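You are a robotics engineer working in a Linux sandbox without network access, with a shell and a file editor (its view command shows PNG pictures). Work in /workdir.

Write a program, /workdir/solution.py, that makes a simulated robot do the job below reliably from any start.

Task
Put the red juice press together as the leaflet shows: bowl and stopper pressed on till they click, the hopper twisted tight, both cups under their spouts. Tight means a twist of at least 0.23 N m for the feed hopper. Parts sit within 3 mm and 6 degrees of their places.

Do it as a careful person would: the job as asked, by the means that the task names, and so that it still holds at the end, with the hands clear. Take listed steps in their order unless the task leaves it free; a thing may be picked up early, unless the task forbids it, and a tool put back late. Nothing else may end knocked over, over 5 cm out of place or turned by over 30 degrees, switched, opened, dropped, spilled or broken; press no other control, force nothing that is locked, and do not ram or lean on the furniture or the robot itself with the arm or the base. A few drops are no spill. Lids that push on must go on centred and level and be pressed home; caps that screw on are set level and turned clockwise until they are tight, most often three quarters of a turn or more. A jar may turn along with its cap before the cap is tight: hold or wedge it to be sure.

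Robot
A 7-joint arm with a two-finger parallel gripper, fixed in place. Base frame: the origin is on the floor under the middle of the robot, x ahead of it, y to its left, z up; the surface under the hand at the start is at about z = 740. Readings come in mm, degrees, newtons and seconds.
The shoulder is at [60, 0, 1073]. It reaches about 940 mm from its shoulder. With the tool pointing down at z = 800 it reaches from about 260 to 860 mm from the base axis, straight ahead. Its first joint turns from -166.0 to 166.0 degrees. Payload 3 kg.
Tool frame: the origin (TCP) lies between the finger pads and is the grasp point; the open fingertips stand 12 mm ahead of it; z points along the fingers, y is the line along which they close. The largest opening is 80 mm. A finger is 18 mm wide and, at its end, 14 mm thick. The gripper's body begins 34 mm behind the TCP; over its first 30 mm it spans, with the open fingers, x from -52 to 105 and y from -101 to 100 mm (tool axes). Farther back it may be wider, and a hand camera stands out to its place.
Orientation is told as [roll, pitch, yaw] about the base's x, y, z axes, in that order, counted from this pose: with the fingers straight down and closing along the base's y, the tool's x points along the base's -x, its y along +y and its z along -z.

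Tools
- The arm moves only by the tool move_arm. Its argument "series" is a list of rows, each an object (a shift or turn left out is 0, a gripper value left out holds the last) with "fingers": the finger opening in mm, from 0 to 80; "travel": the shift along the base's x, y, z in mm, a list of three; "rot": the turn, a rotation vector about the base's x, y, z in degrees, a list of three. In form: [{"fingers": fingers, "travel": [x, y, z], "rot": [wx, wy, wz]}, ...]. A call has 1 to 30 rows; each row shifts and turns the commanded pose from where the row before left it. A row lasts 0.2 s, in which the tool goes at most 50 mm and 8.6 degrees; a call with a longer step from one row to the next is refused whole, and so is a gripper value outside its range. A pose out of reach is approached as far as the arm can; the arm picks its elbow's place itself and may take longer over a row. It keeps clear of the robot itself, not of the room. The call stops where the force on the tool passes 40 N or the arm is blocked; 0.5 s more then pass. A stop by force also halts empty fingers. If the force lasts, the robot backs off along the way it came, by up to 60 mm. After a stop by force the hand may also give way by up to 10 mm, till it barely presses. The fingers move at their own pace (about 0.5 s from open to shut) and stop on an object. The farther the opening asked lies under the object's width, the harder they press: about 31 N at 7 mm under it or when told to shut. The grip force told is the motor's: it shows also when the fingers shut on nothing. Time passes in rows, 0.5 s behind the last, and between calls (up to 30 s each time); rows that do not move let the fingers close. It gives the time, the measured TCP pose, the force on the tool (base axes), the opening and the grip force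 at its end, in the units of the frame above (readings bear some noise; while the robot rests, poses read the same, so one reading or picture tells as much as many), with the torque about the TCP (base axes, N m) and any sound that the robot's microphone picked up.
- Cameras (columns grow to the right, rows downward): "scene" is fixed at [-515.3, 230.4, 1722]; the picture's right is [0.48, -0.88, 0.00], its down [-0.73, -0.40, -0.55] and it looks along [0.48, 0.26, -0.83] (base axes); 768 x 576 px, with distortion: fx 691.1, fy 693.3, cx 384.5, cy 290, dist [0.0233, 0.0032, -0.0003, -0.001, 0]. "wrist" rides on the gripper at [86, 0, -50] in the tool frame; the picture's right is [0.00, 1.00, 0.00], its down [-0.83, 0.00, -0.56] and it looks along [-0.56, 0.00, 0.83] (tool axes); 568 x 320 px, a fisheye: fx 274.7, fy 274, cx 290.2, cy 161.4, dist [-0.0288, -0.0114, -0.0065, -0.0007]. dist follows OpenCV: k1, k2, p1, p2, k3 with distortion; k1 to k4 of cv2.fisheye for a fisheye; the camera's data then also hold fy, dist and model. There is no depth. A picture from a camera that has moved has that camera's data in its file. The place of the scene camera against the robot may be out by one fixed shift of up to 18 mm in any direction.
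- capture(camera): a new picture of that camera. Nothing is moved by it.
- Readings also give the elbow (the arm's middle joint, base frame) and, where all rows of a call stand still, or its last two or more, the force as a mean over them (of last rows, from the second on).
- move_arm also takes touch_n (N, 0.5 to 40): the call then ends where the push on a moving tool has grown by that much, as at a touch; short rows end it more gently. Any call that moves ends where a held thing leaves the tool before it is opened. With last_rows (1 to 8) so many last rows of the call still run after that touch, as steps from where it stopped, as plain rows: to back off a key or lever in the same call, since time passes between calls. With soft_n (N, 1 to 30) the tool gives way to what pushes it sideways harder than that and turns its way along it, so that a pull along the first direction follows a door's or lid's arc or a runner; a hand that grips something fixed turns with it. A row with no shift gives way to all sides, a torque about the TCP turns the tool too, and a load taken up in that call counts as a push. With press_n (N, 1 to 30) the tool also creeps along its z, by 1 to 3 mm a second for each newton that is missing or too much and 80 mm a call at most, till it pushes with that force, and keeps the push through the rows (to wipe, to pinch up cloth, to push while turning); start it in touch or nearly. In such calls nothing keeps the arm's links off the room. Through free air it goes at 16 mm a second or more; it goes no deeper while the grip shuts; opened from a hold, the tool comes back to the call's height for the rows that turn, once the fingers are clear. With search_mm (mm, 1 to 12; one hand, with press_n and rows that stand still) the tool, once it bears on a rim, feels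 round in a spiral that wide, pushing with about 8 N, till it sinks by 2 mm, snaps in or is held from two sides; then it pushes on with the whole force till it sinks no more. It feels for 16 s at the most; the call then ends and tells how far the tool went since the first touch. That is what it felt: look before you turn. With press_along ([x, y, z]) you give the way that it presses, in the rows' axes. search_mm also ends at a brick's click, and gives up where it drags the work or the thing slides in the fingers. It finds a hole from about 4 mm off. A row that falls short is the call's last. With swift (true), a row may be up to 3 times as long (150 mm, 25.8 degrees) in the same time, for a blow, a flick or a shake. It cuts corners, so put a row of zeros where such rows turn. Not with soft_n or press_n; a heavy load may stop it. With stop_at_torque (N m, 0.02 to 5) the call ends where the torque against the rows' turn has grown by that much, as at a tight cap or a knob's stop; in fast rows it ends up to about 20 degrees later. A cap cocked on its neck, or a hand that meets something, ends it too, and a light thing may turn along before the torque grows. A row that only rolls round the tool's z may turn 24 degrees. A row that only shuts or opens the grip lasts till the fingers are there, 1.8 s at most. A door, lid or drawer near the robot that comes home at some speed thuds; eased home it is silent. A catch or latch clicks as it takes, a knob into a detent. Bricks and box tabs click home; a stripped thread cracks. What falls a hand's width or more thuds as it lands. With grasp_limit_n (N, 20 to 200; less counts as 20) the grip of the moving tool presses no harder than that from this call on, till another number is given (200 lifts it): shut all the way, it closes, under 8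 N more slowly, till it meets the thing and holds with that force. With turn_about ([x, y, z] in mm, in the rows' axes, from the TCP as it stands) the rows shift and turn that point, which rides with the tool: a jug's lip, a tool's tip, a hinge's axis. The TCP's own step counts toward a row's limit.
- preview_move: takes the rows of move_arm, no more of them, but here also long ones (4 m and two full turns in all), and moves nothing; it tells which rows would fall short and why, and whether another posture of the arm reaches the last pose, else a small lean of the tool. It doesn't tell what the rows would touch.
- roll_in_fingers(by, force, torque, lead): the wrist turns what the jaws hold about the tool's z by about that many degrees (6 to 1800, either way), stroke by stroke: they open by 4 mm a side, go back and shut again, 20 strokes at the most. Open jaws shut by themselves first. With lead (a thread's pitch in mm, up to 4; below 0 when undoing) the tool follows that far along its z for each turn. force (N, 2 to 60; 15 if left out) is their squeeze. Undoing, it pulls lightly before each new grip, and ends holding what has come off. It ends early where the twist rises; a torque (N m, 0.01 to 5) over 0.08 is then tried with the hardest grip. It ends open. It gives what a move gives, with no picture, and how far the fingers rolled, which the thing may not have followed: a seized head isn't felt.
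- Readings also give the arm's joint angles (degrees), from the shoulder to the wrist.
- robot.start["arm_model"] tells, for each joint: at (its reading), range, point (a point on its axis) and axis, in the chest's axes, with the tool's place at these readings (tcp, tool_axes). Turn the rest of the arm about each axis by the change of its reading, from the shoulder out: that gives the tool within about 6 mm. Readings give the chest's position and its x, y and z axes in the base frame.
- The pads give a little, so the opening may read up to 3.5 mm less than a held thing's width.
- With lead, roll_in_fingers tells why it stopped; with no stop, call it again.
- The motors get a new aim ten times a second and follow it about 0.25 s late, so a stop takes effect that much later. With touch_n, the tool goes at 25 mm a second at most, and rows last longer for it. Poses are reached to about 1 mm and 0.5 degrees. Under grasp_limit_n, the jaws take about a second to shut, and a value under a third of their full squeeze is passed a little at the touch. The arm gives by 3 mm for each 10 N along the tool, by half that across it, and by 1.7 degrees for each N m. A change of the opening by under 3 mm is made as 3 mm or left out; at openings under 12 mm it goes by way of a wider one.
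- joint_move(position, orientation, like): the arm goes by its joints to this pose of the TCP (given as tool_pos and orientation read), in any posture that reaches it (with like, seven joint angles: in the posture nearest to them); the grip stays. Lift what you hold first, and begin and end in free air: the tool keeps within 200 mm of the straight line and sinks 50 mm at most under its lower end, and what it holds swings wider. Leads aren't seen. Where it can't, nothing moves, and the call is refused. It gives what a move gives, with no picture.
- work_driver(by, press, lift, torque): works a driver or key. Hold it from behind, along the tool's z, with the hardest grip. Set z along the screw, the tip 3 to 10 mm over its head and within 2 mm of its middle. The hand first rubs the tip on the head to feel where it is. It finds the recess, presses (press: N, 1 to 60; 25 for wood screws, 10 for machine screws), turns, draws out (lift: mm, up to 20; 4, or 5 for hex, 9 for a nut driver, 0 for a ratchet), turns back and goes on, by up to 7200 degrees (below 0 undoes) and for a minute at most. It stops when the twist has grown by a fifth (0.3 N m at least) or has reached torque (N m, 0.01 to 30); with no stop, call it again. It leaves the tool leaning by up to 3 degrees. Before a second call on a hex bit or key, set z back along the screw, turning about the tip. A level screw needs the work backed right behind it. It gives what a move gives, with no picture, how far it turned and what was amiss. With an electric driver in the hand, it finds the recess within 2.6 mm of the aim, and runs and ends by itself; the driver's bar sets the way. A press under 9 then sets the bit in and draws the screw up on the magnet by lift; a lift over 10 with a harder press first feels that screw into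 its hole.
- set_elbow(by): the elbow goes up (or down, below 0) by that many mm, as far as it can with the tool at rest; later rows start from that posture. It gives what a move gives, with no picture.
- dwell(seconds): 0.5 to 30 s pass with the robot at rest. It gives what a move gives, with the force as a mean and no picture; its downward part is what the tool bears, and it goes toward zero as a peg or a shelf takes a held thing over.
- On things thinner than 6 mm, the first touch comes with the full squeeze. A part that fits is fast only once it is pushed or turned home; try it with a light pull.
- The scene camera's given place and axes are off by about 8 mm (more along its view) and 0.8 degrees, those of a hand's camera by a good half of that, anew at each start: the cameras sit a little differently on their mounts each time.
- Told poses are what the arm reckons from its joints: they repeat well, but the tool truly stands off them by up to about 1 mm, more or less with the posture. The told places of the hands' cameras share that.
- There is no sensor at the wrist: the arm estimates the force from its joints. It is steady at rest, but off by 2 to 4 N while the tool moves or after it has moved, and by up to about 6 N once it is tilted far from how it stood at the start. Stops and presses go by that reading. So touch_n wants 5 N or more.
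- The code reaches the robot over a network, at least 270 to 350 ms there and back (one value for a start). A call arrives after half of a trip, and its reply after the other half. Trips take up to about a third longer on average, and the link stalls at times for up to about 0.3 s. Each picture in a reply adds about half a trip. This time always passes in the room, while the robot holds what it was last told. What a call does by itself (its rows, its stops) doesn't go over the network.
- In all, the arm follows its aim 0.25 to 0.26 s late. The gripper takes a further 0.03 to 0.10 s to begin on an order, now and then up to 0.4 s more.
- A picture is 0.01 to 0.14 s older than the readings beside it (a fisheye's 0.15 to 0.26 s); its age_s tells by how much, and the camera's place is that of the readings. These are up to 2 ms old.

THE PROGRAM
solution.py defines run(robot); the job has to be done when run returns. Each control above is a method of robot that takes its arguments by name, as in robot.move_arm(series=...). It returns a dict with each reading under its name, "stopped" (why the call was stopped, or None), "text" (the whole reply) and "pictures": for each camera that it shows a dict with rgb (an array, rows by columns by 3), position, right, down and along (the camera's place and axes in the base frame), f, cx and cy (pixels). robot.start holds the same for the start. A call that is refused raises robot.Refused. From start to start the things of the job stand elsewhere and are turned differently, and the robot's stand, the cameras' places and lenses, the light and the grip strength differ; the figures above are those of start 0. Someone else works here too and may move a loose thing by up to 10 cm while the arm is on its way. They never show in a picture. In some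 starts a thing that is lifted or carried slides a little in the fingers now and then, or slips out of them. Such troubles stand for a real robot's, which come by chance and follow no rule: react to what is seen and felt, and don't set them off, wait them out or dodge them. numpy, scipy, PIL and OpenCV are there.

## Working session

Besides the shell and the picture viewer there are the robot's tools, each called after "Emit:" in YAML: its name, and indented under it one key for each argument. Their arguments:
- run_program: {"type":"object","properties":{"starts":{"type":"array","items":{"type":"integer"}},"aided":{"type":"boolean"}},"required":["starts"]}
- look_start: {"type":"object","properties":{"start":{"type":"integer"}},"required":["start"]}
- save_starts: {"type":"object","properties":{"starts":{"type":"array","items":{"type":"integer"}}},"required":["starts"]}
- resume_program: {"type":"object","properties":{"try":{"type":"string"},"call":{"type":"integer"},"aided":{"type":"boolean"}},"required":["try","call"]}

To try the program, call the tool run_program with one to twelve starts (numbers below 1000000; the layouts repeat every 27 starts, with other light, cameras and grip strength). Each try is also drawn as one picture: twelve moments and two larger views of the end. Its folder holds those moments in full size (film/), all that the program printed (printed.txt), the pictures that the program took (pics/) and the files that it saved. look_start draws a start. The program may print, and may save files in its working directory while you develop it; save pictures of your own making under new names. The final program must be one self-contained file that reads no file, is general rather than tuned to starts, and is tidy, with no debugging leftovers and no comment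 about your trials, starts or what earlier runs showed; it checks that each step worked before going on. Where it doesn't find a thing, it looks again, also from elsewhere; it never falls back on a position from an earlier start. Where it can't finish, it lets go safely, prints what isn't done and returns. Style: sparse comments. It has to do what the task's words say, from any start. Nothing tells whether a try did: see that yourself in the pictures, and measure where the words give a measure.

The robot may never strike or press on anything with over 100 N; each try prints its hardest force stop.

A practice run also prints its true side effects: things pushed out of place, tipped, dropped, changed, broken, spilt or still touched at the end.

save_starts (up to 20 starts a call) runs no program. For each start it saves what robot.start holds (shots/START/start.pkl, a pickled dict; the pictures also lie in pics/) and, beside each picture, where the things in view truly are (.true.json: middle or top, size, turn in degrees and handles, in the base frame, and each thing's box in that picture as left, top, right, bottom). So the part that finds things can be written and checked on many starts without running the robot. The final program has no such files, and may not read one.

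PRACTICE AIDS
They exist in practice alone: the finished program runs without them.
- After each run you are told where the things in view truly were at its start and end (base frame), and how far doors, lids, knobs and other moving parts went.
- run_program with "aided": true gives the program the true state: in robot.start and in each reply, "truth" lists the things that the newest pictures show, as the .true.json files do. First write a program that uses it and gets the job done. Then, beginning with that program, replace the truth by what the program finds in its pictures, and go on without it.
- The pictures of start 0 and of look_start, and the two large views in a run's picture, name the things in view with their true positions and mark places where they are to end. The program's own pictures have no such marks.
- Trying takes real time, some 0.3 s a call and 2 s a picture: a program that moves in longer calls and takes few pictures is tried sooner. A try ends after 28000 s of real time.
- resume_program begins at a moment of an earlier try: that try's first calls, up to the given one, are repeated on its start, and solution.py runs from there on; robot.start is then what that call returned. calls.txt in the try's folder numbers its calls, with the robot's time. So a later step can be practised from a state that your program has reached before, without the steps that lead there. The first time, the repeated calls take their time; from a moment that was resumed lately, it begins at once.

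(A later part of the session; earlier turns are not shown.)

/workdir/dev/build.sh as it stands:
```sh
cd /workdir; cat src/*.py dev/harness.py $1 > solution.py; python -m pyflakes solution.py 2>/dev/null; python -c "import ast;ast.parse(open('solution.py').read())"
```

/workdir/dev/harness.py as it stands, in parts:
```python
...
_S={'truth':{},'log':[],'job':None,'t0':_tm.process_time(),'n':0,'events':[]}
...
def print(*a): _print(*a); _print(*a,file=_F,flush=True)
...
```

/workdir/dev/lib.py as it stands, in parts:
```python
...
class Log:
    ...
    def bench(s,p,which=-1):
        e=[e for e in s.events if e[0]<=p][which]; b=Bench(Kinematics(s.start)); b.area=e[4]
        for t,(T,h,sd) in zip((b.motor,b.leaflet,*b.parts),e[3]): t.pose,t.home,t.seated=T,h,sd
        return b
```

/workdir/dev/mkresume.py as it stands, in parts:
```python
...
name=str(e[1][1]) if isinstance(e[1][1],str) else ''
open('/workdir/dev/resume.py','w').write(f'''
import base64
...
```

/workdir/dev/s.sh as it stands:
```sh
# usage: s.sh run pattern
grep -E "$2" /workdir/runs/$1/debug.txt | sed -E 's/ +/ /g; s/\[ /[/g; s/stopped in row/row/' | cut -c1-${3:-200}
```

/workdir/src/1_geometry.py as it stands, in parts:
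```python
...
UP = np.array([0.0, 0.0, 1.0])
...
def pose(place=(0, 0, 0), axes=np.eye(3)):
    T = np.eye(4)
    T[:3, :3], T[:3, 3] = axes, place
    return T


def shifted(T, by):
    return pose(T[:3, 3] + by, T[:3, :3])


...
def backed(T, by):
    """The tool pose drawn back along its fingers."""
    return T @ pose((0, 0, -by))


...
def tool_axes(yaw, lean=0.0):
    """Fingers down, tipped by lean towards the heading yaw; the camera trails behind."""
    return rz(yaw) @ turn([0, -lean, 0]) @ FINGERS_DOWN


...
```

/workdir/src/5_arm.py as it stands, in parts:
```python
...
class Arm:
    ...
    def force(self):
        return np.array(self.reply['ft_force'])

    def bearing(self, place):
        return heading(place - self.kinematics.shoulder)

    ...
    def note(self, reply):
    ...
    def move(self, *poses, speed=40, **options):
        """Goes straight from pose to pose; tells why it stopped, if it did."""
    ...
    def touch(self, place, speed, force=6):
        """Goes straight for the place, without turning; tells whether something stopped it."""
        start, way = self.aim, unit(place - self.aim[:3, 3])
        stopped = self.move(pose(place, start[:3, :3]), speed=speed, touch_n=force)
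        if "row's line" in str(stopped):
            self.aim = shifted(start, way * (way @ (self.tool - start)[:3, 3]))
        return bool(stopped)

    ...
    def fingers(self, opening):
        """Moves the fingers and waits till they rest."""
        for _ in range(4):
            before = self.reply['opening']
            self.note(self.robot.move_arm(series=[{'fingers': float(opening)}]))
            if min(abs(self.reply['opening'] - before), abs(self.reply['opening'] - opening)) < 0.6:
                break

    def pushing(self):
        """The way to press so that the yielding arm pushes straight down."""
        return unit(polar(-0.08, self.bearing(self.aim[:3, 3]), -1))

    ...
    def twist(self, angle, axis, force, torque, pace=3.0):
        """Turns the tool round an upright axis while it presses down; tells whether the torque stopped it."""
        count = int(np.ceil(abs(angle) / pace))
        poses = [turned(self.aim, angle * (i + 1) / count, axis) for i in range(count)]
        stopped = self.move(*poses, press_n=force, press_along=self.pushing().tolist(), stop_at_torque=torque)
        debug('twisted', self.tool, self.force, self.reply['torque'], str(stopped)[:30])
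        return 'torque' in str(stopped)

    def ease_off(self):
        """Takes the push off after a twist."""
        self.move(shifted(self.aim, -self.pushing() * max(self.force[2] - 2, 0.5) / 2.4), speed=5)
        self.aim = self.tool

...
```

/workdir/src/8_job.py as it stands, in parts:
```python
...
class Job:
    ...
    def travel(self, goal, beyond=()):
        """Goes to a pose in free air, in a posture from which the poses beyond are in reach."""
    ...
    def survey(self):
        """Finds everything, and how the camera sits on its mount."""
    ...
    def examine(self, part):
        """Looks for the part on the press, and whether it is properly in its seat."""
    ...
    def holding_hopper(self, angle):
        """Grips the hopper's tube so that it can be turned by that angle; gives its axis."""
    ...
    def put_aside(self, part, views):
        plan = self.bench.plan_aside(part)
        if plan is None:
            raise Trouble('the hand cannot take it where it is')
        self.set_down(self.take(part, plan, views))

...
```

Emit:
resume_program:
  try: "042_start62"
  call: 155
  aided: true

```text
start 62: the program ran to its end; ended at 438 s after 112 calls; force stops 0; side effects: jc bowl is still touched; picture: runs/045_start62/film.png
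truly, at the start (base frame, mm): juicer motor middle [465.0, 550.0, 804.0], turned 50.0 degrees; juice cup middle [81.0, 583.0, 781.0], turned -29.0 degrees; pulp cup middle [384.0, 284.0, 780.0], turned 52.0 degrees; wiper cage middle [48.0, 764.0, 782.0], turned 159.0 degrees; strainer basket middle [672.0, 217.0, 785.0], turned -135.0 degrees; auger middle [555.0, 361.0, 784.0], turned 172.0 degrees; pusher middle [638.0, 414.0, 788.0], turned -46.0 degrees; juicing bowl middle [303.0, 779.0, 789.0], turned -156.0 degrees; feed hopper middle [763.0, 356.0, 785.0], turned 91.0 degrees; spout stopper middle [214.0, 609.0, 759.0], turned 55.0 degrees; teal draining board middle [199.0, 725.0, 744.0], turned -42.0 degrees
truly, at the end (base frame, mm): juicer motor middle [465.0, 550.0, 804.0], turned 50.0 degrees; juice cup middle [464.0, 464.0, 788.0], turned -132.0 degrees; pulp cup middle [552.0, 567.0, 788.0], turned 16.0 degrees; wiper cage middle [48.0, 764.0, 782.0], turned 159.0 degrees; strainer basket middle [672.0, 217.0, 785.0], turned -135.0 degrees; auger middle [555.0, 361.0, 784.0], turned 172.0 degrees; pusher middle [638.0, 414.0, 788.0], turned -46.0 degrees; juicing bowl middle [455.0, 564.0, 1014.0], turned 51.0 degrees; feed hopper middle [763.0, 356.0, 785.0], turned 91.0 degrees; spout stopper middle [214.0, 609.0, 759.0], turned 55.0 degrees; juicer leaflet middle [498.0, 920.0, 873.0], turned -37.0 degrees; teal draining board middle [199.0, 725.0, 744.0], turned -42.0 degrees
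  pull -4/916.5 -8/916.6 -14/916.6 -17/916.6 -3/925.3P
lift 3 z 883.0 -1.5 pop True snap 1 True 3/917.9 7/917.8 9/917.8 12/917.7 14/917.7 15/917.7 17/917.5 20/917.1 22/916.5 [-0.9 -5.  21.7] ([454.0, 560.0, 879.0], 50.0)
  pull -5/916.7 -8/916.7 -14/916.7 -18/916.8 -3/926.3P
lift 5 z 886.0 -2.5 pop True snap 1 True 3/918.0 7/917.9 8/917.9 10/917.8 13/917.8 15/917.7 17/917.4 20/916.6 [-3.9 -7.1 19.5] ([454.0, 560.0, 879.0], 50.0)
  pull -1/916.7 -4/916.7 -8/916.7 -10/916.8 -17/916.8 -3/927.1P
lift 9 z 890.0 -1.9 pop True snap 1 True 5/918.0 7/917.9 11/917.7 13/917.6 14/917.4 16/917.4 20/917.2 21/917.1 24/916.7 [ -7.1 -12.   23.5] ([454.0, 560.0, 879.0], 51.0)
  pull -6/916.9 -10/916.9 -12/917.0 -18/917.0 -4/928.0P
lift 9 z 892.0 -3.0 pop True snap 1 True 3/918.8 5/918.1 7/917.9 9/917.8 11/917.8 14/917.6 16/917.5 18/917.4 22/917.4 24/917.3 25/917.2 27/917.0 30/916.1 [-10.4 -16.3  30.2] ([454.0, 560.0, 879.0], 51.0)
  pull -9/916.5 -11/916.5 -14/916.5 -18/916.6 -20/916.6 -3/929.5P
lift 16 z 901.0 -3.8 pop True snap 0 True 4/921.3 8/921.3 9/921.4 10/921.1 13/921.0 15/920.8 16/920.7 18/920.6 19/920.4 22/920.1 24/920.1 25/919.6 27/919.5 30/919.3 [ 3.1  7.  29.7] ([457.0, 565.0, 883.0], 51.0)
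  pull -4/921.6
lift 5 z 890.0 -3.5 pop False snap 0 False 4/919.5 6/918.8 8/918.7 10/918.6 14/918.4 16/918.3 18/918.3 20/918.2 23/918.0 26/918.1 27/917.9 [ -7.8 -10.3  27.2] ([455.0, 562.0, 881.0], 51.0)
Not done: bowl, wiper cage, strainer, auger, hopper, pusher, stopper
```

```bash
cd /workdir && for r in 022_start26 024_start36 035_start71; do echo == $r; sh dev/s.sh $r "HEARD|STOP|inserted (bowl|hopper|stopper)|twisted|pressed|^[a-z]|\] bowl" 150 | grep -v "cannot take" | head -34; done
```

```text
== 022_start26
 [28 p6 529s c2] inserted hopper <[366.3 483.1 917.6] [0.3 0.1 -142.4] err[0.2 0. 0.6] tilt 0/0> 5.63
 [51 p10 573s c3] twisted <[366.1 483. 963.6] [132.8 -0.1 0. ]> [-0.3 0.2 8. ] [-0.01, 0.23, 0.2] None
 HEARD pop 52
 STOP row 15: the torque grew by the amount asked; the commanded pose is now the meas 52
 [52 p10 577s c3] twisted <[366.3 484.4 961.7] [94.3 0.1 -0.1]> [0.4 0.3 -2.2] [0.04, 0.18, 0.07] row 15: the torque 
 [69 p14 601s c4] bowl bowl <[367. 482.2 838.2] [0. -0. 37.8] err[0.8 0.5 0.2] tilt 0/0 yaw -0.2>
 [93 p18 640s c6] bowl bowl <[366.1 482.8 837. ] [0. -0. 38.2] err[-0. 0.2 -1. ] tilt 0/0 yaw 0.2>
 [117 p22 679s c7] bowl bowl <[366.4 482.7 836.9] [0. -0. 38.2] err[0.2 0. -1.1] tilt 0/0 yaw 0.2>
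 STOP row 3: the torque grew by the amount asked; the commanded pose is now the measu 138
 [138 p23 720s c7] twisted <[366.2 483.5 965.6] [-172.2 0.2 -0.5]> [-1.2 -0.7 -1.8] [0.0, 0.0, -0.02] row 3: the torque g
 STOP row 3: the torque grew by the amount asked; the commanded pose is now the measu 139
 [139 p23 721s c7] twisted <[366.4 483.7 965.2] [-174.9 0.2 -0.8]> [-1.6 -3.1 -1.3] [0.22, 0.04, -0.1] row 3: the torque g
 [164 p30 752s c9] bowl bowl <[367. 482.7 838.4] [0. -0. 32.6] err[0.9 -0.6 0.4] tilt 0/0 yaw -0.4>
 [174 p31 770s c9] twisted <[366.4 482.9 966.1] [99.7 0.4 0.1]> [0.2 -1.8 2.6] [0.14, 0.07, -0.08] None
 [191 p35 796s c11] bowl bowl <[366.7 482.7 838.4] [0. -0. 36.9] err[0.3 -1.1 0.4] tilt 0/0 yaw -0.1>
 [215 p39 835s c12] bowl bowl <[366.2 483.6 837.2] [0. -0. 36.9] err[-0.2 -0.2 -0.8] tilt 0/0 yaw -0.1>
 [238 p43 872s c13] bowl bowl <[366.2 483.4 837.1] [0. -0. 37.1] err[-0.2 -0.4 -0.9] tilt 0/0 yaw 0.1>
 HEARD thud 272
 STOP row 4: the held thing left the tool; the commanded pose is now the measured one 272
pusher: it slipped out of the fingers
 [335 p65 1028s c24] bowl bowl <[366.3 483.5 837. ] [0. -0. 37.] err[-0.1 -0.3 -1. ] tilt 0/0 yaw 0.0>
 [358 p68 1057s c26] bowl bowl <[365.8 483.3 837.3] [0. -0. 37.3] err[-0.5 -0.4 -0.7] tilt 0/0 yaw 0.3>
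 [381 p70 1087s c26] bowl bowl <[365.9 482.8 837.5] [0. -0. 37.1] err[-0.5 -0.9 -0.5] tilt 0/0 yaw 0.1>
 HEARD thud 427
 STOP row 3: the held thing left the tool; the commanded pose is now the measured one 427
stopper: it slipped out of the fingers
stopper: it does not go in
stopper: it does not go in
 HEARD snap 752
 [753 p118 1710s c43] inserted stopper <[362.3 403.8 847.2] [-0.2 -0.1 -113. ] err[-0.6 8.8 -5.8] tilt 0/7> -9.65
 [778 p124 1743s c45] bowl bowl <[365.7 482.6 838.3] [0. -0. 33.8] err[-1.2 9.4 -2.7] tilt 0/5 yaw -4.2>
stopper: something is in the way
== 024_start36
 HEARD snap 150
 [150 p39 246s c29] pressed -1.70 [-2.3 -2.6 18.6] True
 [151 p39 247s c29] inserted bowl <[375.8 607.1 838.2] [0.1 0.1 -40.4] err[-0.3 -0.4 0.2] tilt 0/0 yaw -0.4> 0.34
 [307 p75 508s c44] inserted hopper <[376. 606.9 917. ] [-0.1 0. 124.7] err[-0.1 -1.1 -0. ] tilt 0/0> 5.04
 [329 p79 548s c45] twisted <[376.3 607.1 964.6] [104.8 0.1 -0.3]> [-1.6 0.3 8.3] [-0.37, 0.02, 0.2] None
 [330 p79 555s c45] twisted <[376.2 607.1 964.2] [92.8 -0.1 -0.3]> [-0.7 -1. 6.9] [-0.13, 0.26, 0.31] None
 STOP row 4: the torque grew by the amount asked; the commanded pose is now the measu 331
 [331 p79 557s c45] twisted <[376.2 607.1 964.3] [92.6 0. -0.3]> [0.1 1.6 0.1] [-0.1, 0.19, 0.13] row 4: the torque g
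 STOP row 4: the torque grew by the amount asked; the commanded pose is now the measu 332
 [332 p79 558s c45] twisted <[376.2 607.2 964.3] [92.6 -0.1 -0.3]> [0.5 1.5 0.3] [-0.09, 0.18, 0.08] row 4: the torque g
stopper: it does not go in
 STOP row 4: the held thing left the tool; the commanded pose is now the measured one 492
stopper: it slipped out of the fingers
stopper: it does not go in
 HEARD thud 703
 STOP row 5: the held thing left the tool; the commanded pose is now the measured one 703
stopper: it slipped out of the fingers
 HEARD pop 730
 STOP row 5: the arm was blocked (forearm on something outside); the commanded pose i 730
stopper: something is in the way
 [744 p162 1296s c74] bowl bowl <[375.6 607.8 837.6] [-0. -0. -39.6] err[-0.4 0.4 -2.4] tilt 0/0 yaw 0.4>
stopper: the hand has no room
 [756 p166 1312s c75] bowl bowl <[375.9 607.6 837.7] [-0. -0. -39.7] err[-0.2 0.2 -2.3] tilt 0/0 yaw 0.3>
stopper: the hand has no room
 [768 p170 1327s c77] bowl bowl <[375.7 607.5 837.4] [-0. -0. -39.8] err[-0.3 0.1 -2.6] tilt 0/0 yaw 0.2>
stopper: the hand has no room
 [780 p174 1342s c78] bowl bowl <[375.8 607.9 837.4] [-0. -0. -39.5] err[-0.2 0.5 -2.6] tilt 0/0 yaw 0.5>
stopper: the hand has no room
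== 035_start71
 HEARD snap 150
 [150 p39 254s c41] pressed -1.40 [-4.2 5.6 23.8] True
 [151 p39 256s c41] inserted bowl <[457.4 -390.6 837.5] [-0.3 0.2 136.3] err[-0.1 -0.5 -0.5] tilt 0/0 yaw 0.3> 1.04
 [272 p66 484s c61] twisted <[456.4 -390.5 920.1] [-109.9 -0.8 0.2]> [2.6 0.8 3.1] [0.04, 0.23, -0.04] None
 [312 p75 546s c66] inserted hopper <[456.2 -390.6 916.5] [0. -0. 1.1] err[0.2 0.4 -1.5] tilt 0/0> 6.04
 [333 p79 583s c67] twisted <[456.3 -391.1 963.6] [-2. -0.1 -0.2]> [-3.1 2.7 9.2] [0.02, 0.39, 0.21] None
 [334 p79 591s c67] twisted <[456.3 -391. 963.2] [-13.9 -0.2 -0.1]> [-2.4 1.5 5.9] [-0.01, 0.21, 0.35] None
 STOP row 4: the torque grew by the amount asked; the commanded pose is now the measu 335
 [335 p79 592s c67] twisted <[456.3 -391. 963.2] [-14.5 -0.2 -0.1]> [-1. 0.7 2.2] [0.03, 0.05, 0.17] row 4: the torque g
 STOP row 3: the torque grew by the amount asked; the commanded pose is now the measu 336
 [336 p79 594s c67] twisted <[456.3 -391. 963.2] [-14.6 -0.3 -0.2]> [-0.9 0.2 2.2] [0.02, 0.08, 0.22] row 3: the torque g
stopper: the grasp did not take
 [476 p99 838s c85] pressed -0.80 [-4.7 3.6 33.8] False
 [477 p99 840s c85] inserted stopper <[535.1 -383.1 857.8] [-0.3 -0.1 31.3] err[1.1 -1. -7.2] tilt 0/178> 2.58
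 HEARD pop 513
 [520 p108 911s c91] inserted stopper <[540.1 -382. 853.9] [-0.9 -0. 136.6] err[-1. 0. -11.1] tilt 1/171> -1.15
 [576 p121 1005s c97] bowl bowl <[456.8 -390.9 836.8] [0. -0. 146.8] err[-9.2 -2.7 -4.2] tilt 0/4 yaw 11.8>
bowl: the hopper is not on the bowl
hopper: it slipped out of the fingers
```

```bash
cd /workdir && python dev/mkresume.py 042_start62 "bowl bowl" 0; cat >> dev/resume.py <<'EOF'
def _tr(self):
    t=_S['truth']; return t['juicing bowl']['centre'],t['juicing bowl']['yaw'],t['feed hopper']['centre']
def _rearm(self):
    arm=self.arm; arm.popped=False
    with self.holding_hopper(0) as axis:
        base=arm.aim; out=[]
        for i in range(14):
            arm.move(shifted(arm.aim,UP*2),speed=1); out.append(f'{arm.force[2]:.0f}/{arm.tool[2,3]:.1f}'+'P'*arm.popped)
            if arm.tool[2,3]>base[2,3]+4: break
        print('  pull',*out)
        arm.touch(base[:3,3]-UP*2,1.5,9)
    arm.popped=False
def _tips(self,mode):
    arm,hopper,s=self.arm,self.bench.hopper,self.arm.snaps
    tool=backed(pose(hopper.top+UP*3,tool_axes(arm.bearing(hopper.top)+(90 if 'side' in mode else 0))),12)
    arm.fingers(44); self.travel(shifted(tool,UP*25),[tool])
    arm.move(shifted(tool,UP*4),speed=4); arm.move(shifted(tool,UP*2),speed=0.5); idle=arm.force
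    arm.touch(tool[:3,3]-UP*10,3); out=[]
    if 'null' in mode:
        for i in range(20):
            f=arm.force-idle
            arm.move(shifted(arm.aim,np.r_[f[:2]/6,-1.2]),speed=1); out.append(str((arm.force-idle).round().astype(int))+f'{arm.tool[2,3]:.1f}')
            if arm.snaps>s or arm.force[2]>27 or arm.reply['stopped']: break
    else:
        for n in (12,18,24,28):
            arm.note(self.robot.move_arm(series=[{}]*12,press_n=n,**({'soft_n':1} if 'soft' in mode else {}))); out.append(str((arm.force-idle).round().astype(int))+f'{arm.tool[2,3]:.1f}')
            if arm.snaps>s: break
        arm.aim=arm.tool
    print(mode,'snap',arm.snaps-s,arm.popped,*out,arm.reply['stopped'],_tr(self))
    arm.move(shifted(arm.aim,UP*35),speed=10); arm.aim=arm.tool
def _assemble(self):
    self.survey()
    for mode in ('null','press soft','press','null side','press soft side'):
        _rearm(self); _tips(self,mode)
Job.assemble=_assemble
EOF
sh dev/build.sh dev/resume.py
```

```text
  [577 p128 1060s c108] bowl bowl <[444.9 567.9 838.1] [ 0.  -0.  49.7] err[ 0.3  0.8 -1.9] tilt 0/0
```

Emit:
resume_program:
  try: "042_start62"
  call: 577
  aided: true

```text
start 62: the program ran to its end; ended at 1348 s after 181 calls; force stops 0; side effects: none; picture: runs/046_start62/film.png
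truly, at the start (base frame, mm): juicer motor middle [465.0, 550.0, 804.0], turned 50.0 degrees; juice cup middle [81.0, 583.0, 781.0], turned -29.0 degrees; pulp cup middle [384.0, 284.0, 780.0], turned 52.0 degrees; wiper cage middle [48.0, 764.0, 782.0], turned 159.0 degrees; strainer basket middle [672.0, 217.0, 785.0], turned -135.0 degrees; auger middle [555.0, 361.0, 784.0], turned 172.0 degrees; pusher middle [638.0, 414.0, 788.0], turned -46.0 degrees; juicing bowl middle [303.0, 779.0, 789.0], turned -156.0 degrees; feed hopper middle [763.0, 356.0, 785.0], turned 91.0 degrees; spout stopper middle [214.0, 609.0, 759.0], turned 55.0 degrees; teal draining board middle [199.0, 725.0, 744.0], turned -42.0 degrees
truly, at the end (base frame, mm): juicer motor middle [465.0, 550.0, 804.0], turned 50.0 degrees; juice cup middle [464.0, 463.0, 788.0], turned -132.0 degrees; pulp cup middle [552.0, 567.0, 788.0], turned 16.0 degrees; strainer basket middle [444.0, 568.0, 880.0], turned 148.0 degrees; pusher middle [214.0, 610.0, 788.0], turned 19.0 degrees; juicing bowl middle [454.0, 560.0, 879.0], turned 50.0 degrees; feed hopper middle [445.0, 568.0, 949.0], turned -118.0 degrees; spout stopper middle [458.0, 489.0, 867.0], turned -118.0 degrees; juicer leaflet middle [498.0, 920.0, 873.0], turned -37.0 degrees; teal draining board middle [199.0, 725.0, 744.0], turned -42.0 degrees; white draining board middle [628.0, 294.0, 744.0], turned -46.0 degrees
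  pull -2/966.9 -6/969.0 -7/971.3
null snap 0 False [1 0 2]999.3 [1 0 4]999.3 [ 0 -1  7]999.2 [0 1 9]999.2 [-1  0  9]999.1 [-1 -2 11]999.1 [-1  0 13]998.9 [ 0 -1 14]998.9 [ 0  0 16]998.8 [ 0  0 17]998.6 [ 0  0 19]997.8 [ 0 -1 21]997.8 [-1 -1 22]997.8 [-1 -2 24]997.8 [-2 -2 27]997.8 None ([454.0, 560.0, 879.0], 50.0, [445.0, 568.0, 948.0])
  pull -4/967.4 -6/968.8 -6/971.0
press soft snap 0 False [-1 -1 12]998.9 [ 0 -1 16]998.7 [ 1  1 22]997.7 [ 0  0 27]997.7 None ([454.0, 560.0, 879.0], 50.0, [445.0, 568.0, 948.0])
  pull -4/966.3 -7/968.3 -8/970.4 -8/972.8
press snap 0 False [-1 -1 11]998.9 [ 0  0 17]998.6 [-1 -2 22]997.8 [-2 -3 27]997.8 None ([454.0, 561.0, 879.0], 50.0, [445.0, 568.0, 948.0])
  pull -5/966.9 -8/968.6 -8/971.0
null side snap 0 False [0 0 2]999.1 [1 0 3]999.0 [ 0 -1  7]999.0 [0 1 8]999.0 [ 0 -1  9]998.9 [ 0  0 11]998.9 [-1 -1 13]998.9 [-1  0 14]998.8 [-1 -2 18]998.6 [ 0 -1 17]998.5 [ 1  0 19]997.7 [ 0  0 21]997.7 [-2 -2 22]997.7 [ 0 -1 24]997.7 [-1 -2 27]997.7 None ([454.0, 560.0, 879.0], 50.0, [445.0, 568.0, 948.0])
  pull -5/966.4 -8/968.3 -8/970.7
press soft side snap 0 False [ 0 -1 11]998.8 [-1 -2 16]997.9 [ 0  0 24]997.9 [ 0 -1 28]997.9 None ([454.0, 560.0, 879.0], 50.0, [445.0, 568.0, 948.0])
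Not done: pusher
```

```bash
cd /workdir && cp dev/resume.py /tmp/r_old.py && python dev/mkresume.py 042_start62 "locate pusher" 0; sed -n '/^def _tr/,/^def _assemble/p' /tmp/r_old.py | head -n -1 >> dev/resume.py; cat >> dev/resume.py <<'EOF'
def _assemble(self):
    self.survey()
    _tips(self,'null'); _tips(self,'press')
    for mode in ('null','press'):
        _rearm(self); _tips(self,mode)
Job.assemble=_assemble
EOF
sh dev/build.sh dev/resume.py
```

```text
  [364 p82 665s c76] locate pusher <[638.5 414.6 747.7] [-0. -0.  0.] err[ 0.5  0.6 -0.3] tilt 0/0> 
```

Emit:
resume_program:
  try: "042_start62"
  call: 364
  aided: true

```text
start 62: the program ran to its end; ended at 840 s after 110 calls; force stops 0; side effects: none; picture: runs/047_start62/film.png
truly, at the start (base frame, mm): juicer motor middle [465.0, 550.0, 804.0], turned 50.0 degrees; juice cup middle [81.0, 583.0, 781.0], turned -29.0 degrees; pulp cup middle [384.0, 284.0, 780.0], turned 52.0 degrees; wiper cage middle [48.0, 764.0, 782.0], turned 159.0 degrees; strainer basket middle [672.0, 217.0, 785.0], turned -135.0 degrees; auger middle [555.0, 361.0, 784.0], turned 172.0 degrees; pusher middle [638.0, 414.0, 788.0], turned -46.0 degrees; juicing bowl middle [303.0, 779.0, 789.0], turned -156.0 degrees; feed hopper middle [763.0, 356.0, 785.0], turned 91.0 degrees; spout stopper middle [214.0, 609.0, 759.0], turned 55.0 degrees; teal draining board middle [199.0, 725.0, 744.0], turned -42.0 degrees
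truly, at the end (base frame, mm): juicer motor middle [465.0, 550.0, 804.0], turned 50.0 degrees; juice cup middle [464.0, 463.0, 788.0], turned -132.0 degrees; pulp cup middle [552.0, 567.0, 788.0], turned 16.0 degrees; strainer basket middle [444.0, 568.0, 880.0], turned 148.0 degrees; pusher middle [638.0, 414.0, 788.0], turned -46.0 degrees; juicing bowl middle [454.0, 561.0, 879.0], turned 50.0 degrees; feed hopper middle [445.0, 568.0, 948.0], turned -117.0 degrees; spout stopper middle [214.0, 609.0, 759.0], turned 55.0 degrees; juicer leaflet middle [498.0, 920.0, 873.0], turned -37.0 degrees; teal draining board middle [199.0, 725.0, 744.0], turned -42.0 degrees; white draining board middle [628.0, 294.0, 744.0], turned -46.0 degrees
null snap 0 False [0 0 2]998.1 [0 0 4]998.1 [ 0 -1  7]998.0 [-1 -2  9]998.0 [-1 -2 11]998.0 [ 0  0 12]998.0 [-1  0 13]998.0 [-1 -1 16]998.0 [ 1 -1 18]998.0 [-2 -2 20]998.0 [ 1  1 21]998.0 [ 1  1 23]998.0 [-3 -4 26]998.0 [ 0 -1 28]998.0 None ([454.0, 560.0, 879.0], 50.0, [445.0, 567.0, 949.0])
press snap 0 False [-2 -2 11]998.1 [-2 -4 16]998.1 [-3 -6 23]998.1 [-4 -7 26]998.1 None ([454.0, 560.0, 879.0], 50.0, [445.0, 567.0, 949.0])
  pull -4/966.6 -10/966.6 -16/966.6 -22/966.6 -6/975.6P
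null snap 0 False [ 0 -1  3]999.3 [0 1 4]999.2 [ 0 -1  7]999.2 [0 0 9]999.2 [-1 -2 10]999.1 [-1  0 12]999.1 [-1  0 14]999.1 [ 0  0 15]999.0 [-1 -1 18]998.8 [ 0 -2 19]997.7 [-2 -2 20]997.7 [-2 -3 22]997.7 [ 0 -2 24]997.7 [ 0  0 25]997.7 [ 0 -1 28]997.7 None ([454.0, 560.0, 879.0], 50.0, [445.0, 568.0, 948.0])
  pull -4/967.0 -7/968.6 -8/971.3
press snap 0 False [-1 -2 11]999.0 [ 0 -2 17]997.7 [-1 -3 24]997.7 [-2 -4 29]997.7 None ([454.0, 561.0, 879.0], 50.0, [445.0, 568.0, 948.0])
Not done: pusher, stopper
```

```bash
cd /workdir && python - <<'EOF'
s=open('/workdir/dev/resume.py').read()
s=s.replace("    if 'null' in mode:","""    if 'fast' in mode:
        d,v=map(float,mode.split()[1:3]); arm.move(shifted(arm.aim,arm.pushing()*d),speed=v); out.append(str((arm.force-idle).round().astype(int))+f'{arm.tool[2,3]:.1f}')
    elif 'null' in mode:""")
s=s[:s.index('def _assemble')]+'''def _assemble(self):
    self.survey()
    for mode in ('fast 12 13','fast 12 6.1','fast 12 3','fast 12 0.45','fast 10.5 13','fast 14 15'):
        _rearm(self); _tips(self,mode)
Job.assemble=_assemble
'''
open('/workdir/dev/resume.py','w').write(s)
EOF
sh dev/build.sh dev/resume.py
```

```text
(no output)
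```

Emit:
resume_program:
  try: "042_start62"
  call: 364
  aided: true

```text
start 62: the program ran to its end; ended at 927 s after 175 calls; force stops 1, the hardest at 40 N; side effects: none; picture: runs/048_start62/film.png
truly, at the start (base frame, mm): juicer motor middle [465.0, 550.0, 804.0], turned 50.0 degrees; juice cup middle [81.0, 583.0, 781.0], turned -29.0 degrees; pulp cup middle [384.0, 284.0, 780.0], turned 52.0 degrees; wiper cage middle [48.0, 764.0, 782.0], turned 159.0 degrees; strainer basket middle [672.0, 217.0, 785.0], turned -135.0 degrees; auger middle [555.0, 361.0, 784.0], turned 172.0 degrees; pusher middle [638.0, 414.0, 788.0], turned -46.0 degrees; juicing bowl middle [303.0, 779.0, 789.0], turned -156.0 degrees; feed hopper middle [763.0, 356.0, 785.0], turned 91.0 degrees; spout stopper middle [214.0, 609.0, 759.0], turned 55.0 degrees; teal draining board middle [199.0, 725.0, 744.0], turned -42.0 degrees
truly, at the end (base frame, mm): juicer motor middle [465.0, 550.0, 804.0], turned 50.0 degrees; juice cup middle [464.0, 463.0, 788.0], turned -132.0 degrees; pulp cup middle [552.0, 567.0, 788.0], turned 16.0 degrees; strainer basket middle [444.0, 567.0, 880.0], turned 149.0 degrees; pusher middle [638.0, 414.0, 788.0], turned -46.0 degrees; juicing bowl middle [454.0, 560.0, 879.0], turned 50.0 degrees; feed hopper middle [445.0, 567.0, 949.0], turned -118.0 degrees; spout stopper middle [214.0, 609.0, 759.0], turned 55.0 degrees; juicer leaflet middle [498.0, 920.0, 873.0], turned -37.0 degrees; teal draining board middle [199.0, 725.0, 744.0], turned -42.0 degrees; white draining board middle [628.0, 294.0, 744.0], turned -46.0 degrees
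  pull -3/966.2 -9/966.2 -15/966.2 -5/979.0P
fast 12 13 snap 0 False [ 0 -1 18]998.6 None ([454.0, 560.0, 880.0], 50.0, [445.0, 567.0, 949.0])
  pull -2/967.0 -5/968.0 -6/970.3 -6/972.4
fast 12 6.1 snap 0 False [ 0  0 17]998.5 None ([454.0, 560.0, 880.0], 50.0, [445.0, 567.0, 949.0])
  pull -3/966.5 -6/968.4 -6/970.5
fast 12 3 snap 0 False [-1 -1 18]998.8 None ([454.0, 560.0, 880.0], 50.0, [445.0, 568.0, 949.0])
  pull -5/966.2 -7/967.9 -7/970.3 -8/972.6
fast 12 0.45 snap 0 False [ 0  0 17]998.9 None ([454.0, 560.0, 880.0], 50.0, [445.0, 568.0, 949.0])
  pull -4/966.4 -7/968.4 -7/970.7
fast 10.5 13 snap 0 False [-2 -1 16]999.0 None ([454.0, 560.0, 880.0], 50.0, [445.0, 568.0, 950.0])
  pull -2/966.8 -6/968.4 -7/970.7
fast 14 15 snap 1 False [ 0 -1  2]998.1 stopped in row 1: the force on the tool passed its limit at 40 N (the readings are from after the stop); the commanded pose is now the measured one ([454.0, 560.0, 879.0], 50.0, [445.0, 567.0, 949.0])
Not done: pusher, stopper
```

```bash
cd /workdir && python - <<'EOF'
s=open('/workdir/dev/resume.py').read()
s=s[:s.index('def _assemble')]+'''def _assemble(self):
    self.survey()
    for mode in ('fast 15 16','fast 15 16','fast 17 18','fast 17 18','fast 17 9','fast 17 9','fast 17 6','fast 17 3','fast 17 1','fast 14 15'):
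        _rearm(self); _tips(self,mode)
Job.assemble=_assemble
'''
open('/workdir/dev/resume.py','w').write(s)
EOF
sh dev/build.sh dev/resume.py
```

```text
(no output)
```

Emit:
resume_program:
  try: "042_start62"
  call: 364
  aided: true

```text
start 62: the program ran to its end; ended at 1093 s after 288 calls; force stops 4, the hardest at 40 N; side effects: none; picture: runs/049_start62/film.png
truly, at the start (base frame, mm): juicer motor middle [465.0, 550.0, 804.0], turned 50.0 degrees; juice cup middle [81.0, 583.0, 781.0], turned -29.0 degrees; pulp cup middle [384.0, 284.0, 780.0], turned 52.0 degrees; wiper cage middle [48.0, 764.0, 782.0], turned 159.0 degrees; strainer basket middle [672.0, 217.0, 785.0], turned -135.0 degrees; auger middle [555.0, 361.0, 784.0], turned 172.0 degrees; pusher middle [638.0, 414.0, 788.0], turned -46.0 degrees; juicing bowl middle [303.0, 779.0, 789.0], turned -156.0 degrees; feed hopper middle [763.0, 356.0, 785.0], turned 91.0 degrees; spout stopper middle [214.0, 609.0, 759.0], turned 55.0 degrees; teal draining board middle [199.0, 725.0, 744.0], turned -42.0 degrees
truly, at the end (base frame, mm): juicer motor middle [465.0, 550.0, 804.0], turned 50.0 degrees; juice cup middle [464.0, 463.0, 788.0], turned -132.0 degrees; pulp cup middle [552.0, 567.0, 788.0], turned 16.0 degrees; strainer basket middle [444.0, 567.0, 880.0], turned 149.0 degrees; pusher middle [638.0, 414.0, 788.0], turned -46.0 degrees; juicing bowl middle [454.0, 560.0, 879.0], turned 50.0 degrees; feed hopper middle [445.0, 568.0, 948.0], turned -117.0 degrees; spout stopper middle [214.0, 609.0, 759.0], turned 55.0 degrees; juicer leaflet middle [498.0, 920.0, 873.0], turned -37.0 degrees; teal draining board middle [199.0, 725.0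, 744.0], turned -42.0 degrees; white draining board middle [628.0, 294.0, 744.0], turned -46.0 degrees
  pull -3/967.1 -9/967.1 -15/967.1 -21/967.2 -5/975.6P
fast 15 16 snap 0 False [-1 -2 22]997.7 None ([454.0, 560.0, 879.0], 50.0, [445.0, 567.0, 948.0])
  pull -2/967.1 -6/968.7 -7/970.4 -8/972.9
fast 15 16 snap 0 False [0 0 0]998.0 stopped in row 1: the force on the tool passed its limit at 40 N (the readings are from after the stop); the commanded pose is now the measured one ([454.0, 560.0, 879.0], 50.0, [445.0, 568.0, 948.0])
  pull -4/966.5 -7/968.2 -8/970.5
fast 17 18 snap 0 False [-1  0  1]998.0 stopped in row 1: the force on the tool passed its limit at 40 N (the readings are from after the stop); the commanded pose is now the measured one ([454.0, 560.0, 879.0], 50.0, [445.0, 567.0, 948.0])
  pull -4/966.4 -6/968.1 -8/970.5
fast 17 18 snap 0 False [-1 -2  3]997.9 stopped in row 1: the force on the tool passed its limit at 40 N (the readings are from after the stop); the commanded pose is now the measured one ([454.0, 560.0, 879.0], 50.0, [445.0, 568.0, 948.0])
  pull -5/966.3 -7/968.1 -8/970.8
fast 17 9 snap 0 False [-1 -1 25]997.8 None ([454.0, 560.0, 879.0], 50.0, [445.0, 568.0, 948.0])
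  pull -4/966.4 -6/968.4 -8/971.1
fast 17 9 snap 0 False [-1 -4 27]997.8 None ([454.0, 560.0, 879.0], 50.0, [445.0, 568.0, 948.0])
  pull -4/966.5 -7/968.3 -7/970.3 -8/972.6
fast 17 6 snap 0 False [-1 -3 24]997.7 None ([454.0, 560.0, 879.0], 50.0, [445.0, 568.0, 948.0])
  pull -3/966.7 -6/969.0 -6/970.3 -7/972.8
fast 17 3 snap 0 False [-1 -2 23]997.7 None ([454.0, 560.0, 879.0], 50.0, [445.0, 568.0, 948.0])
  pull -3/966.5 -6/968.5 -6/970.8
fast 17 1 snap 0 False [-2 -1 26]997.7 None ([454.0, 560.0, 879.0], 50.0, [445.0, 568.0, 948.0])
  pull -3/966.0 -6/968.0 -6/970.5
fast 14 15 snap 0 False [-1  0  0]997.8 stopped in row 1: the force on the tool passed its limit at 40 N (the readings are from after the stop); the commanded pose is now the measured one ([454.0, 560.0, 879.0], 50.0, [445.0, 568.0, 948.0])
Not done: pusher, stopper
```

```bash
cd /workdir && python - <<'EOF'
s=open('/workdir/dev/resume.py').read()
s=s[:s.index('def _assemble')]+'''def _rim(self):
    arm,s=self.arm,self.arm.snaps; top=self.bench.bowl.top
    tool=backed(pose(top+UP*3,tool_axes(arm.bearing(top))),12)
    arm.fingers(80); self.travel(shifted(tool,UP*25),[tool]); arm.touch(tool[:3,3]-UP*10,3); out=[]
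    for i in range(10):
        arm.move(shifted(arm.aim,arm.pushing()*2.2),speed=2); out.append(f'{arm.force[2]:.0f}/{arm.tool[2,3]:.1f}')
        if arm.snaps>s or arm.force[2]>29 or arm.reply['stopped']: break
    print('rim snap',arm.snaps-s,arm.popped,*out,_tr(self))
    arm.move(shifted(arm.aim,UP*35),speed=10); arm.aim=arm.tool
def _assemble(self):
    self.survey(); arm=self.arm
    _rearm(self)
    with self.holding_hopper(120) as axis:
        for i in range(4):
            arm.twist(30,axis,2,0.6); print('untwist',arm.tool[2,3],arm.reply['torque'],arm.reply['stopped'],_tr(self),_S['truth']['feed hopper']['yaw'])
    _tips(self,'press')
    h=self.bench.hopper
    self.put_aside(h,self.examine(h)); print(_tr(self))
    _rim(self)
Job.assemble=_assemble
'''
open('/workdir/dev/resume.py','w').write(s)
EOF
sh dev/build.sh dev/resume.py
```

```text
(no output)
```

Emit:
resume_program:
  try: "042_start62"
  call: 364
  aided: true

```text
start 62: the program ran to its end; ended at 814 s after 83 calls; force stops 0; side effects: none; picture: runs/050_start62/film.png
truly, at the start (base frame, mm): juicer motor middle [465.0, 550.0, 804.0], turned 50.0 degrees; juice cup middle [81.0, 583.0, 781.0], turned -29.0 degrees; pulp cup middle [384.0, 284.0, 780.0], turned 52.0 degrees; wiper cage middle [48.0, 764.0, 782.0], turned 159.0 degrees; strainer basket middle [672.0, 217.0, 785.0], turned -135.0 degrees; auger middle [555.0, 361.0, 784.0], turned 172.0 degrees; pusher middle [638.0, 414.0, 788.0], turned -46.0 degrees; juicing bowl middle [303.0, 779.0, 789.0], turned -156.0 degrees; feed hopper middle [763.0, 356.0, 785.0], turned 91.0 degrees; spout stopper middle [214.0, 609.0, 759.0], turned 55.0 degrees; teal draining board middle [199.0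, 725.0, 744.0], turned -42.0 degrees
truly, at the end (base frame, mm): juicer motor middle [465.0, 550.0, 804.0], turned 50.0 degrees; juice cup middle [464.0, 463.0, 788.0], turned -132.0 degrees; pulp cup middle [552.0, 567.0, 788.0], turned 16.0 degrees; strainer basket middle [672.0, 217.0, 790.0], turned -18.0 degrees; auger middle [671.0, 218.0, 797.0], turned -102.0 degrees; pusher middle [638.0, 414.0, 788.0], turned -46.0 degrees; juicing bowl middle [661.0, 223.0, 789.0], turned -116.0 degrees; feed hopper middle [671.0, 218.0, 858.0], turned 77.0 degrees; spout stopper middle [214.0, 609.0, 759.0], turned 55.0 degrees; white draining board middle [628.0, 294.0, 744.0], turned -46.0 degrees
  pull -3/966.4P -7/968.6P -7/970.9P
untwist 966.9 [-0.18, 0.3, -0.07] None ([456.0, 566.0, 881.0], 80.0, [444.0, 568.0, 950.0]) -87.0
untwist 966.8 [-0.17, 0.23, -0.17] None ([455.0, 571.0, 880.0], 110.0, [444.0, 567.0, 950.0]) -58.0
untwist 966.8 [-0.2, 0.23, -0.11] None ([452.0, 576.0, 880.0], 140.0, [444.0, 567.0, 950.0]) -28.0
untwist 966.9 [-0.23, 0.23, -0.05] None ([446.0, 579.0, 880.0], 170.0, [444.0, 567.0, 950.0]) 3.0
press snap 0 False [-1 -2 12]999.0 [ 0 -1 17]998.6 [ 0 -3 22]997.6 [-1 -4 27]997.6 None ([447.0, 579.0, 879.0], 170.0, [445.0, 568.0, 948.0])
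something is in the way
Not done: hopper, pusher, stopper
```

```bash
cd /workdir && cp dev/resume.py /tmp/r_old.py && python dev/mkresume.py 042_start61 "gripped" 6; sed -n '/^def _tr/,/^def _assemble/p' /tmp/r_old.py | head -n -1 >> dev/resume.py; cat >> dev/resume.py <<'EOF'
def _assemble(self):
    self.survey(); arm=self.arm
    arm.fingers(80); arm.move(backed(arm.aim,50),speed=12); print(_tr(self))
    _tips(self,'press')
    for i in range(3):
        arm.popped=False
        with self.holding_hopper(-40) as axis:
            base=arm.aim
            arm.twist(-40,axis,5,0.6); print('twist',arm.tool[2,3],arm.reply['torque'],arm.reply['stopped'],arm.popped,_tr(self),_S['truth']['feed hopper']['yaw'])
            arm.ease_off(); low=arm.aim
            for j in range(10):
                arm.move(shifted(arm.aim,UP*3),speed=3)
                if arm.tool[2,3]>low[2,3]+4: break
            print('lift',arm.force,arm.popped,_tr(self))
            arm.touch(low[:3,3]-UP*2,1.5,9)
            arm.twist(46,axis,3,0.6); print('untwist',arm.tool[2,3],arm.reply['torque'],arm.reply['stopped'],_tr(self),_S['truth']['feed hopper']['yaw'])
        arm.popped=False; _tips(self,'press')
Job.assemble=_assemble
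EOF
sh dev/build.sh dev/resume.py
```

```text
  [309 p73 573s c70] gripped 48.40 [-1.4 -0.4  1.3]
```

```bash
cd /workdir && sed -n '/^def _tr/,$p' dev/resume.py > /tmp/tail.py; python dev/mkresume.py 042_start61 "gripped" 7; cat /tmp/tail.py >> dev/resume.py; sh dev/build.sh dev/resume.py
```

```text
  [341 p79 622s c72] gripped 48.70 [-0.7  0.1  0.2] [0.05, -0.13, 0.13]
```

Emit:
resume_program:
  try: "042_start61"
  call: 341
  aided: true

```text
start 61: the program ran to its end; ended at 821 s after 109 calls; force stops 0; side effects: none; picture: runs/051_start61/film.png
truly, at the start (base frame, mm): juicer motor middle [35.0, 555.0, 804.0], turned -7.0 degrees; juice cup middle [-264.0, 353.0, 784.0], turned -86.0 degrees; pulp cup middle [371.0, 363.0, 784.0], turned -33.0 degrees; wiper cage middle [-380.0, 421.0, 782.0], turned 57.0 degrees; strainer basket middle [506.0, 457.0, 782.0], turned -2.0 degrees; auger middle [380.0, 446.0, 784.0], turned -94.0 degrees; pusher middle [253.0, 572.0, 788.0], turned -80.0 degrees; juicing bowl middle [-344.0, 628.0, 789.0], turned 19.0 degrees; feed hopper middle [473.0, 630.0, 785.0], turned 119.0 degrees; spout stopper middle [-178.0, 457.0, 759.0], turned -66.0 degrees; white draining board middle [345.0, 527.0, 744.0], turned -1.0 degrees; teal draining board middle [-275.0, 515.0, 744.0], turned 1.0 degrees
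truly, at the end (base frame, mm): juicer motor middle [35.0, 555.0, 804.0], turned -7.0 degrees; juice cup middle [-39.0, 508.0, 788.0], turned 81.0 degrees; pulp cup middle [96.0, 493.0, 788.0], turned 98.0 degrees; strainer basket middle [38.0, 582.0, 881.0], turned 158.0 degrees; pusher middle [253.0, 572.0, 788.0], turned -80.0 degrees; juicing bowl middle [37.0, 570.0, 879.0], turned -4.0 degrees; feed hopper middle [38.0, 582.0, 952.0], turned -130.0 degrees; spout stopper middle [-178.0, 457.0, 759.0], turned -66.0 degrees; juicer leaflet middle [-219.0, 836.0, 873.0], turned 0.0 degrees; white draining board middle [345.0, 527.0, 744.0], turned -1.0 degrees; teal draining board middle [-275.0, 515.0, 744.0], turned 1.0 degrees
([37.0, 570.0, 879.0], -7.0, [38.0, 581.0, 951.0])
press snap 0 False [ 0 -2 14]1000.3 [ 0 -4 17]1000.3 [ 0 -6 25]1000.3 [ 0 -7 28]1000.3 None ([37.0, 570.0, 879.0], -7.0, [38.0, 582.0, 951.0])
twist 964.6 [-0.07, -0.14, -0.06] None False ([37.0, 570.0, 879.0], -7.0, [38.0, 581.0, 950.0]) 172.0
lift [-0.1  0.6 -6.1] False ([37.0, 570.0, 884.0], -7.0, [38.0, 581.0, 955.0])
untwist 967.3 [-0.21, -0.03, 0.1] None ([37.0, 570.0, 880.0], -6.0, [38.0, 581.0, 953.0]) -142.0
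press snap 1 False [ 1  1 12]1001.7 [ 3  0 19]1000.7 None ([37.0, 570.0, 879.0], -6.0, [38.0, 582.0, 952.0])
twist 965.2 [-0.22, -0.15, 0.03] None False ([37.0, 570.0, 879.0], -6.0, [38.0, 582.0, 951.0]) 178.0
lift [-1.3  1.4 -6.3] True ([37.0, 570.0, 886.0], -6.0, [38.0, 582.0, 958.0])
untwist 967.1 [-0.05, -0.01, -0.03] None ([37.0, 570.0, 880.0], -6.0, [37.0, 582.0, 953.0]) -136.0
press snap 1 False [ 1 -2 13]1001.9 [ 1  0 17]1000.8 None ([37.0, 570.0, 879.0], -6.0, [38.0, 582.0, 952.0])
twist 965.4 [-0.03, -0.17, 0.02] None False ([37.0, 570.0, 879.0], -6.0, [38.0, 582.0, 951.0]) -176.0
lift [-1.   2.  -7.2] True ([37.0, 571.0, 887.0], -6.0, [38.0, 582.0, 959.0])
untwist 967.5 [0.04, 0.02, -0.04] None ([37.0, 570.0, 880.0], -4.0, [37.0, 582.0, 953.0]) -130.0
press snap 1 False [-1  0  9]1001.8 [ 0  0 15]1000.8 None ([37.0, 570.0, 879.0], -4.0, [38.0, 582.0, 952.0])
Not done: pusher, stopper
```

```bash
cd /workdir && cp dev/resume.py /tmp/r_old.py && python dev/mkresume.py 042_start61 "verify hopper" 0; sed -n '/^def _tr/,/^def _assemble/p' /tmp/r_old.py | head -n -1 >> dev/resume.py; cat >> dev/resume.py <<'EOF'
def _assemble(self):
    self.survey(); arm=self.arm; axis=self.bench.hopper.pose[:3,3]
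    R=tool_axes(arm.bearing(axis)+120); tool=pose(axis+UP*40,R)
    arm.fingers(80); self.travel(backed(tool,60),[tool])
    for pre,stages in ((20,(56,52,49,46,0)),(20,(0,)),(0,(56,52,49,46,0))):
      for e in (0,1,-1,2,-2):
        t=shifted(tool,R[:,1]*e); arm.move(backed(t,12),speed=10)
        if pre:
            arm.touch(t[:3,3]-UP*10,3); z=arm.tool[2,3]-axis[2]
            for i in range(6):
                if arm.force[2]>pre-2: break
                arm.move(shifted(arm.aim,arm.pushing()*min((pre-arm.force[2])/2.4,4)),speed=3)
        else: arm.move(backed(t,4),speed=5); z=0
        f0=arm.force; out=[]
        for o in stages: arm.fingers(o); out.append(str((arm.force-f0).round().astype(int))+'P'*arm.popped)
        print(pre,e,f'{z:.1f}',f0,*out,arm.reply['opening'],arm.reply['torque'],_tr(self))
        arm.fingers(80); arm.move(backed(t,12),speed=5)
        if arm.popped: return
Job.assemble=_assemble
EOF
sh dev/build.sh dev/resume.py
```

```text
  [330 p78 606s c72] verify hopper <[ 37.  581.6 913.7] [-0.1 -0.1 -6.4] err[-1.  -0.3 -1.3] tilt 0/
```

Emit:
resume_program:
  try: "042_start61"
  call: 330
  aided: true

```text
start 61: the program ran to its end; ended at 692 s after 62 calls; force stops 0; side effects: none; picture: runs/052_start61/film.png
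truly, at the start (base frame, mm): juicer motor middle [35.0, 555.0, 804.0], turned -7.0 degrees; juice cup middle [-264.0, 353.0, 784.0], turned -86.0 degrees; pulp cup middle [371.0, 363.0, 784.0], turned -33.0 degrees; wiper cage middle [-380.0, 421.0, 782.0], turned 57.0 degrees; strainer basket middle [506.0, 457.0, 782.0], turned -2.0 degrees; auger middle [380.0, 446.0, 784.0], turned -94.0 degrees; pusher middle [253.0, 572.0, 788.0], turned -80.0 degrees; juicing bowl middle [-344.0, 628.0, 789.0], turned 19.0 degrees; feed hopper middle [473.0, 630.0, 785.0], turned 119.0 degrees; spout stopper middle [-178.0, 457.0, 759.0], turned -66.0 degrees; white draining board middle [345.0, 527.0, 744.0], turned -1.0 degrees; teal draining board middle [-275.0, 515.0, 744.0], turned 1.0 degrees
truly, at the end (base frame, mm): juicer motor middle [35.0, 555.0, 804.0], turned -7.0 degrees; juice cup middle [-39.0, 508.0, 788.0], turned 81.0 degrees; pulp cup middle [96.0, 493.0, 788.0], turned 98.0 degrees; strainer basket middle [38.0, 580.0, 880.0], turned 156.0 degrees; pusher middle [253.0, 572.0, 788.0], turned -80.0 degrees; juicing bowl middle [37.0, 569.0, 879.0], turned -7.0 degrees; feed hopper middle [38.0, 581.0, 951.0], turned -149.0 degrees; spout stopper middle [-178.0, 457.0, 759.0], turned -66.0 degrees; juicer leaflet middle [-219.0, 836.0, 873.0], turned 0.0 degrees; white draining board middle [345.0, 527.0, 744.0], turned -1.0 degrees; teal draining board middle [-275.0, 515.0, 744.0], turned 1.0 degrees
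20 0 43.1 [-1.5 -3.1 19.4] [0 0 0] [2 2 0] [0 0 0] [ 3  2 -1] [ 3  2 -1] 48.7 [-0.37, 0.04, 0.05] ([36.0, 570.0, 879.0], -7.0, [38.0, 582.0, 952.0])
20 1 42.9 [ 0.2 -0.4 18.6] [0 0 0] [0 0 0] [ 0  2 -1] [ 0  3 -1] [ 0  3 -1] 48.7 [-0.4, 0.08, 0.1] ([36.0, 570.0, 879.0], -7.0, [38.0, 582.0, 952.0])
20 -1 42.8 [-1.2 -0.4 19.5] [0 0 0] [ 1 -1 -2] [ 1 -1 -2] [ 1 -1 -2] [ 1 -1 -2] 48.7 [-0.28, -0.07, 0.03] ([36.0, 570.0, 879.0], -7.0, [38.0, 582.0, 952.0])
20 2 43.0 [ 0.2  0.1 19.4] [0 0 0] [0 0 0] [-3  2 -2] [-4  4 -2]P [-4  4 -2]P 48.7 [-0.42, -0.25, 0.0] ([37.0, 570.0, 879.0], -7.0, [38.0, 581.0, 951.0])
Not done: bowl, hopper, pusher, stopper
```

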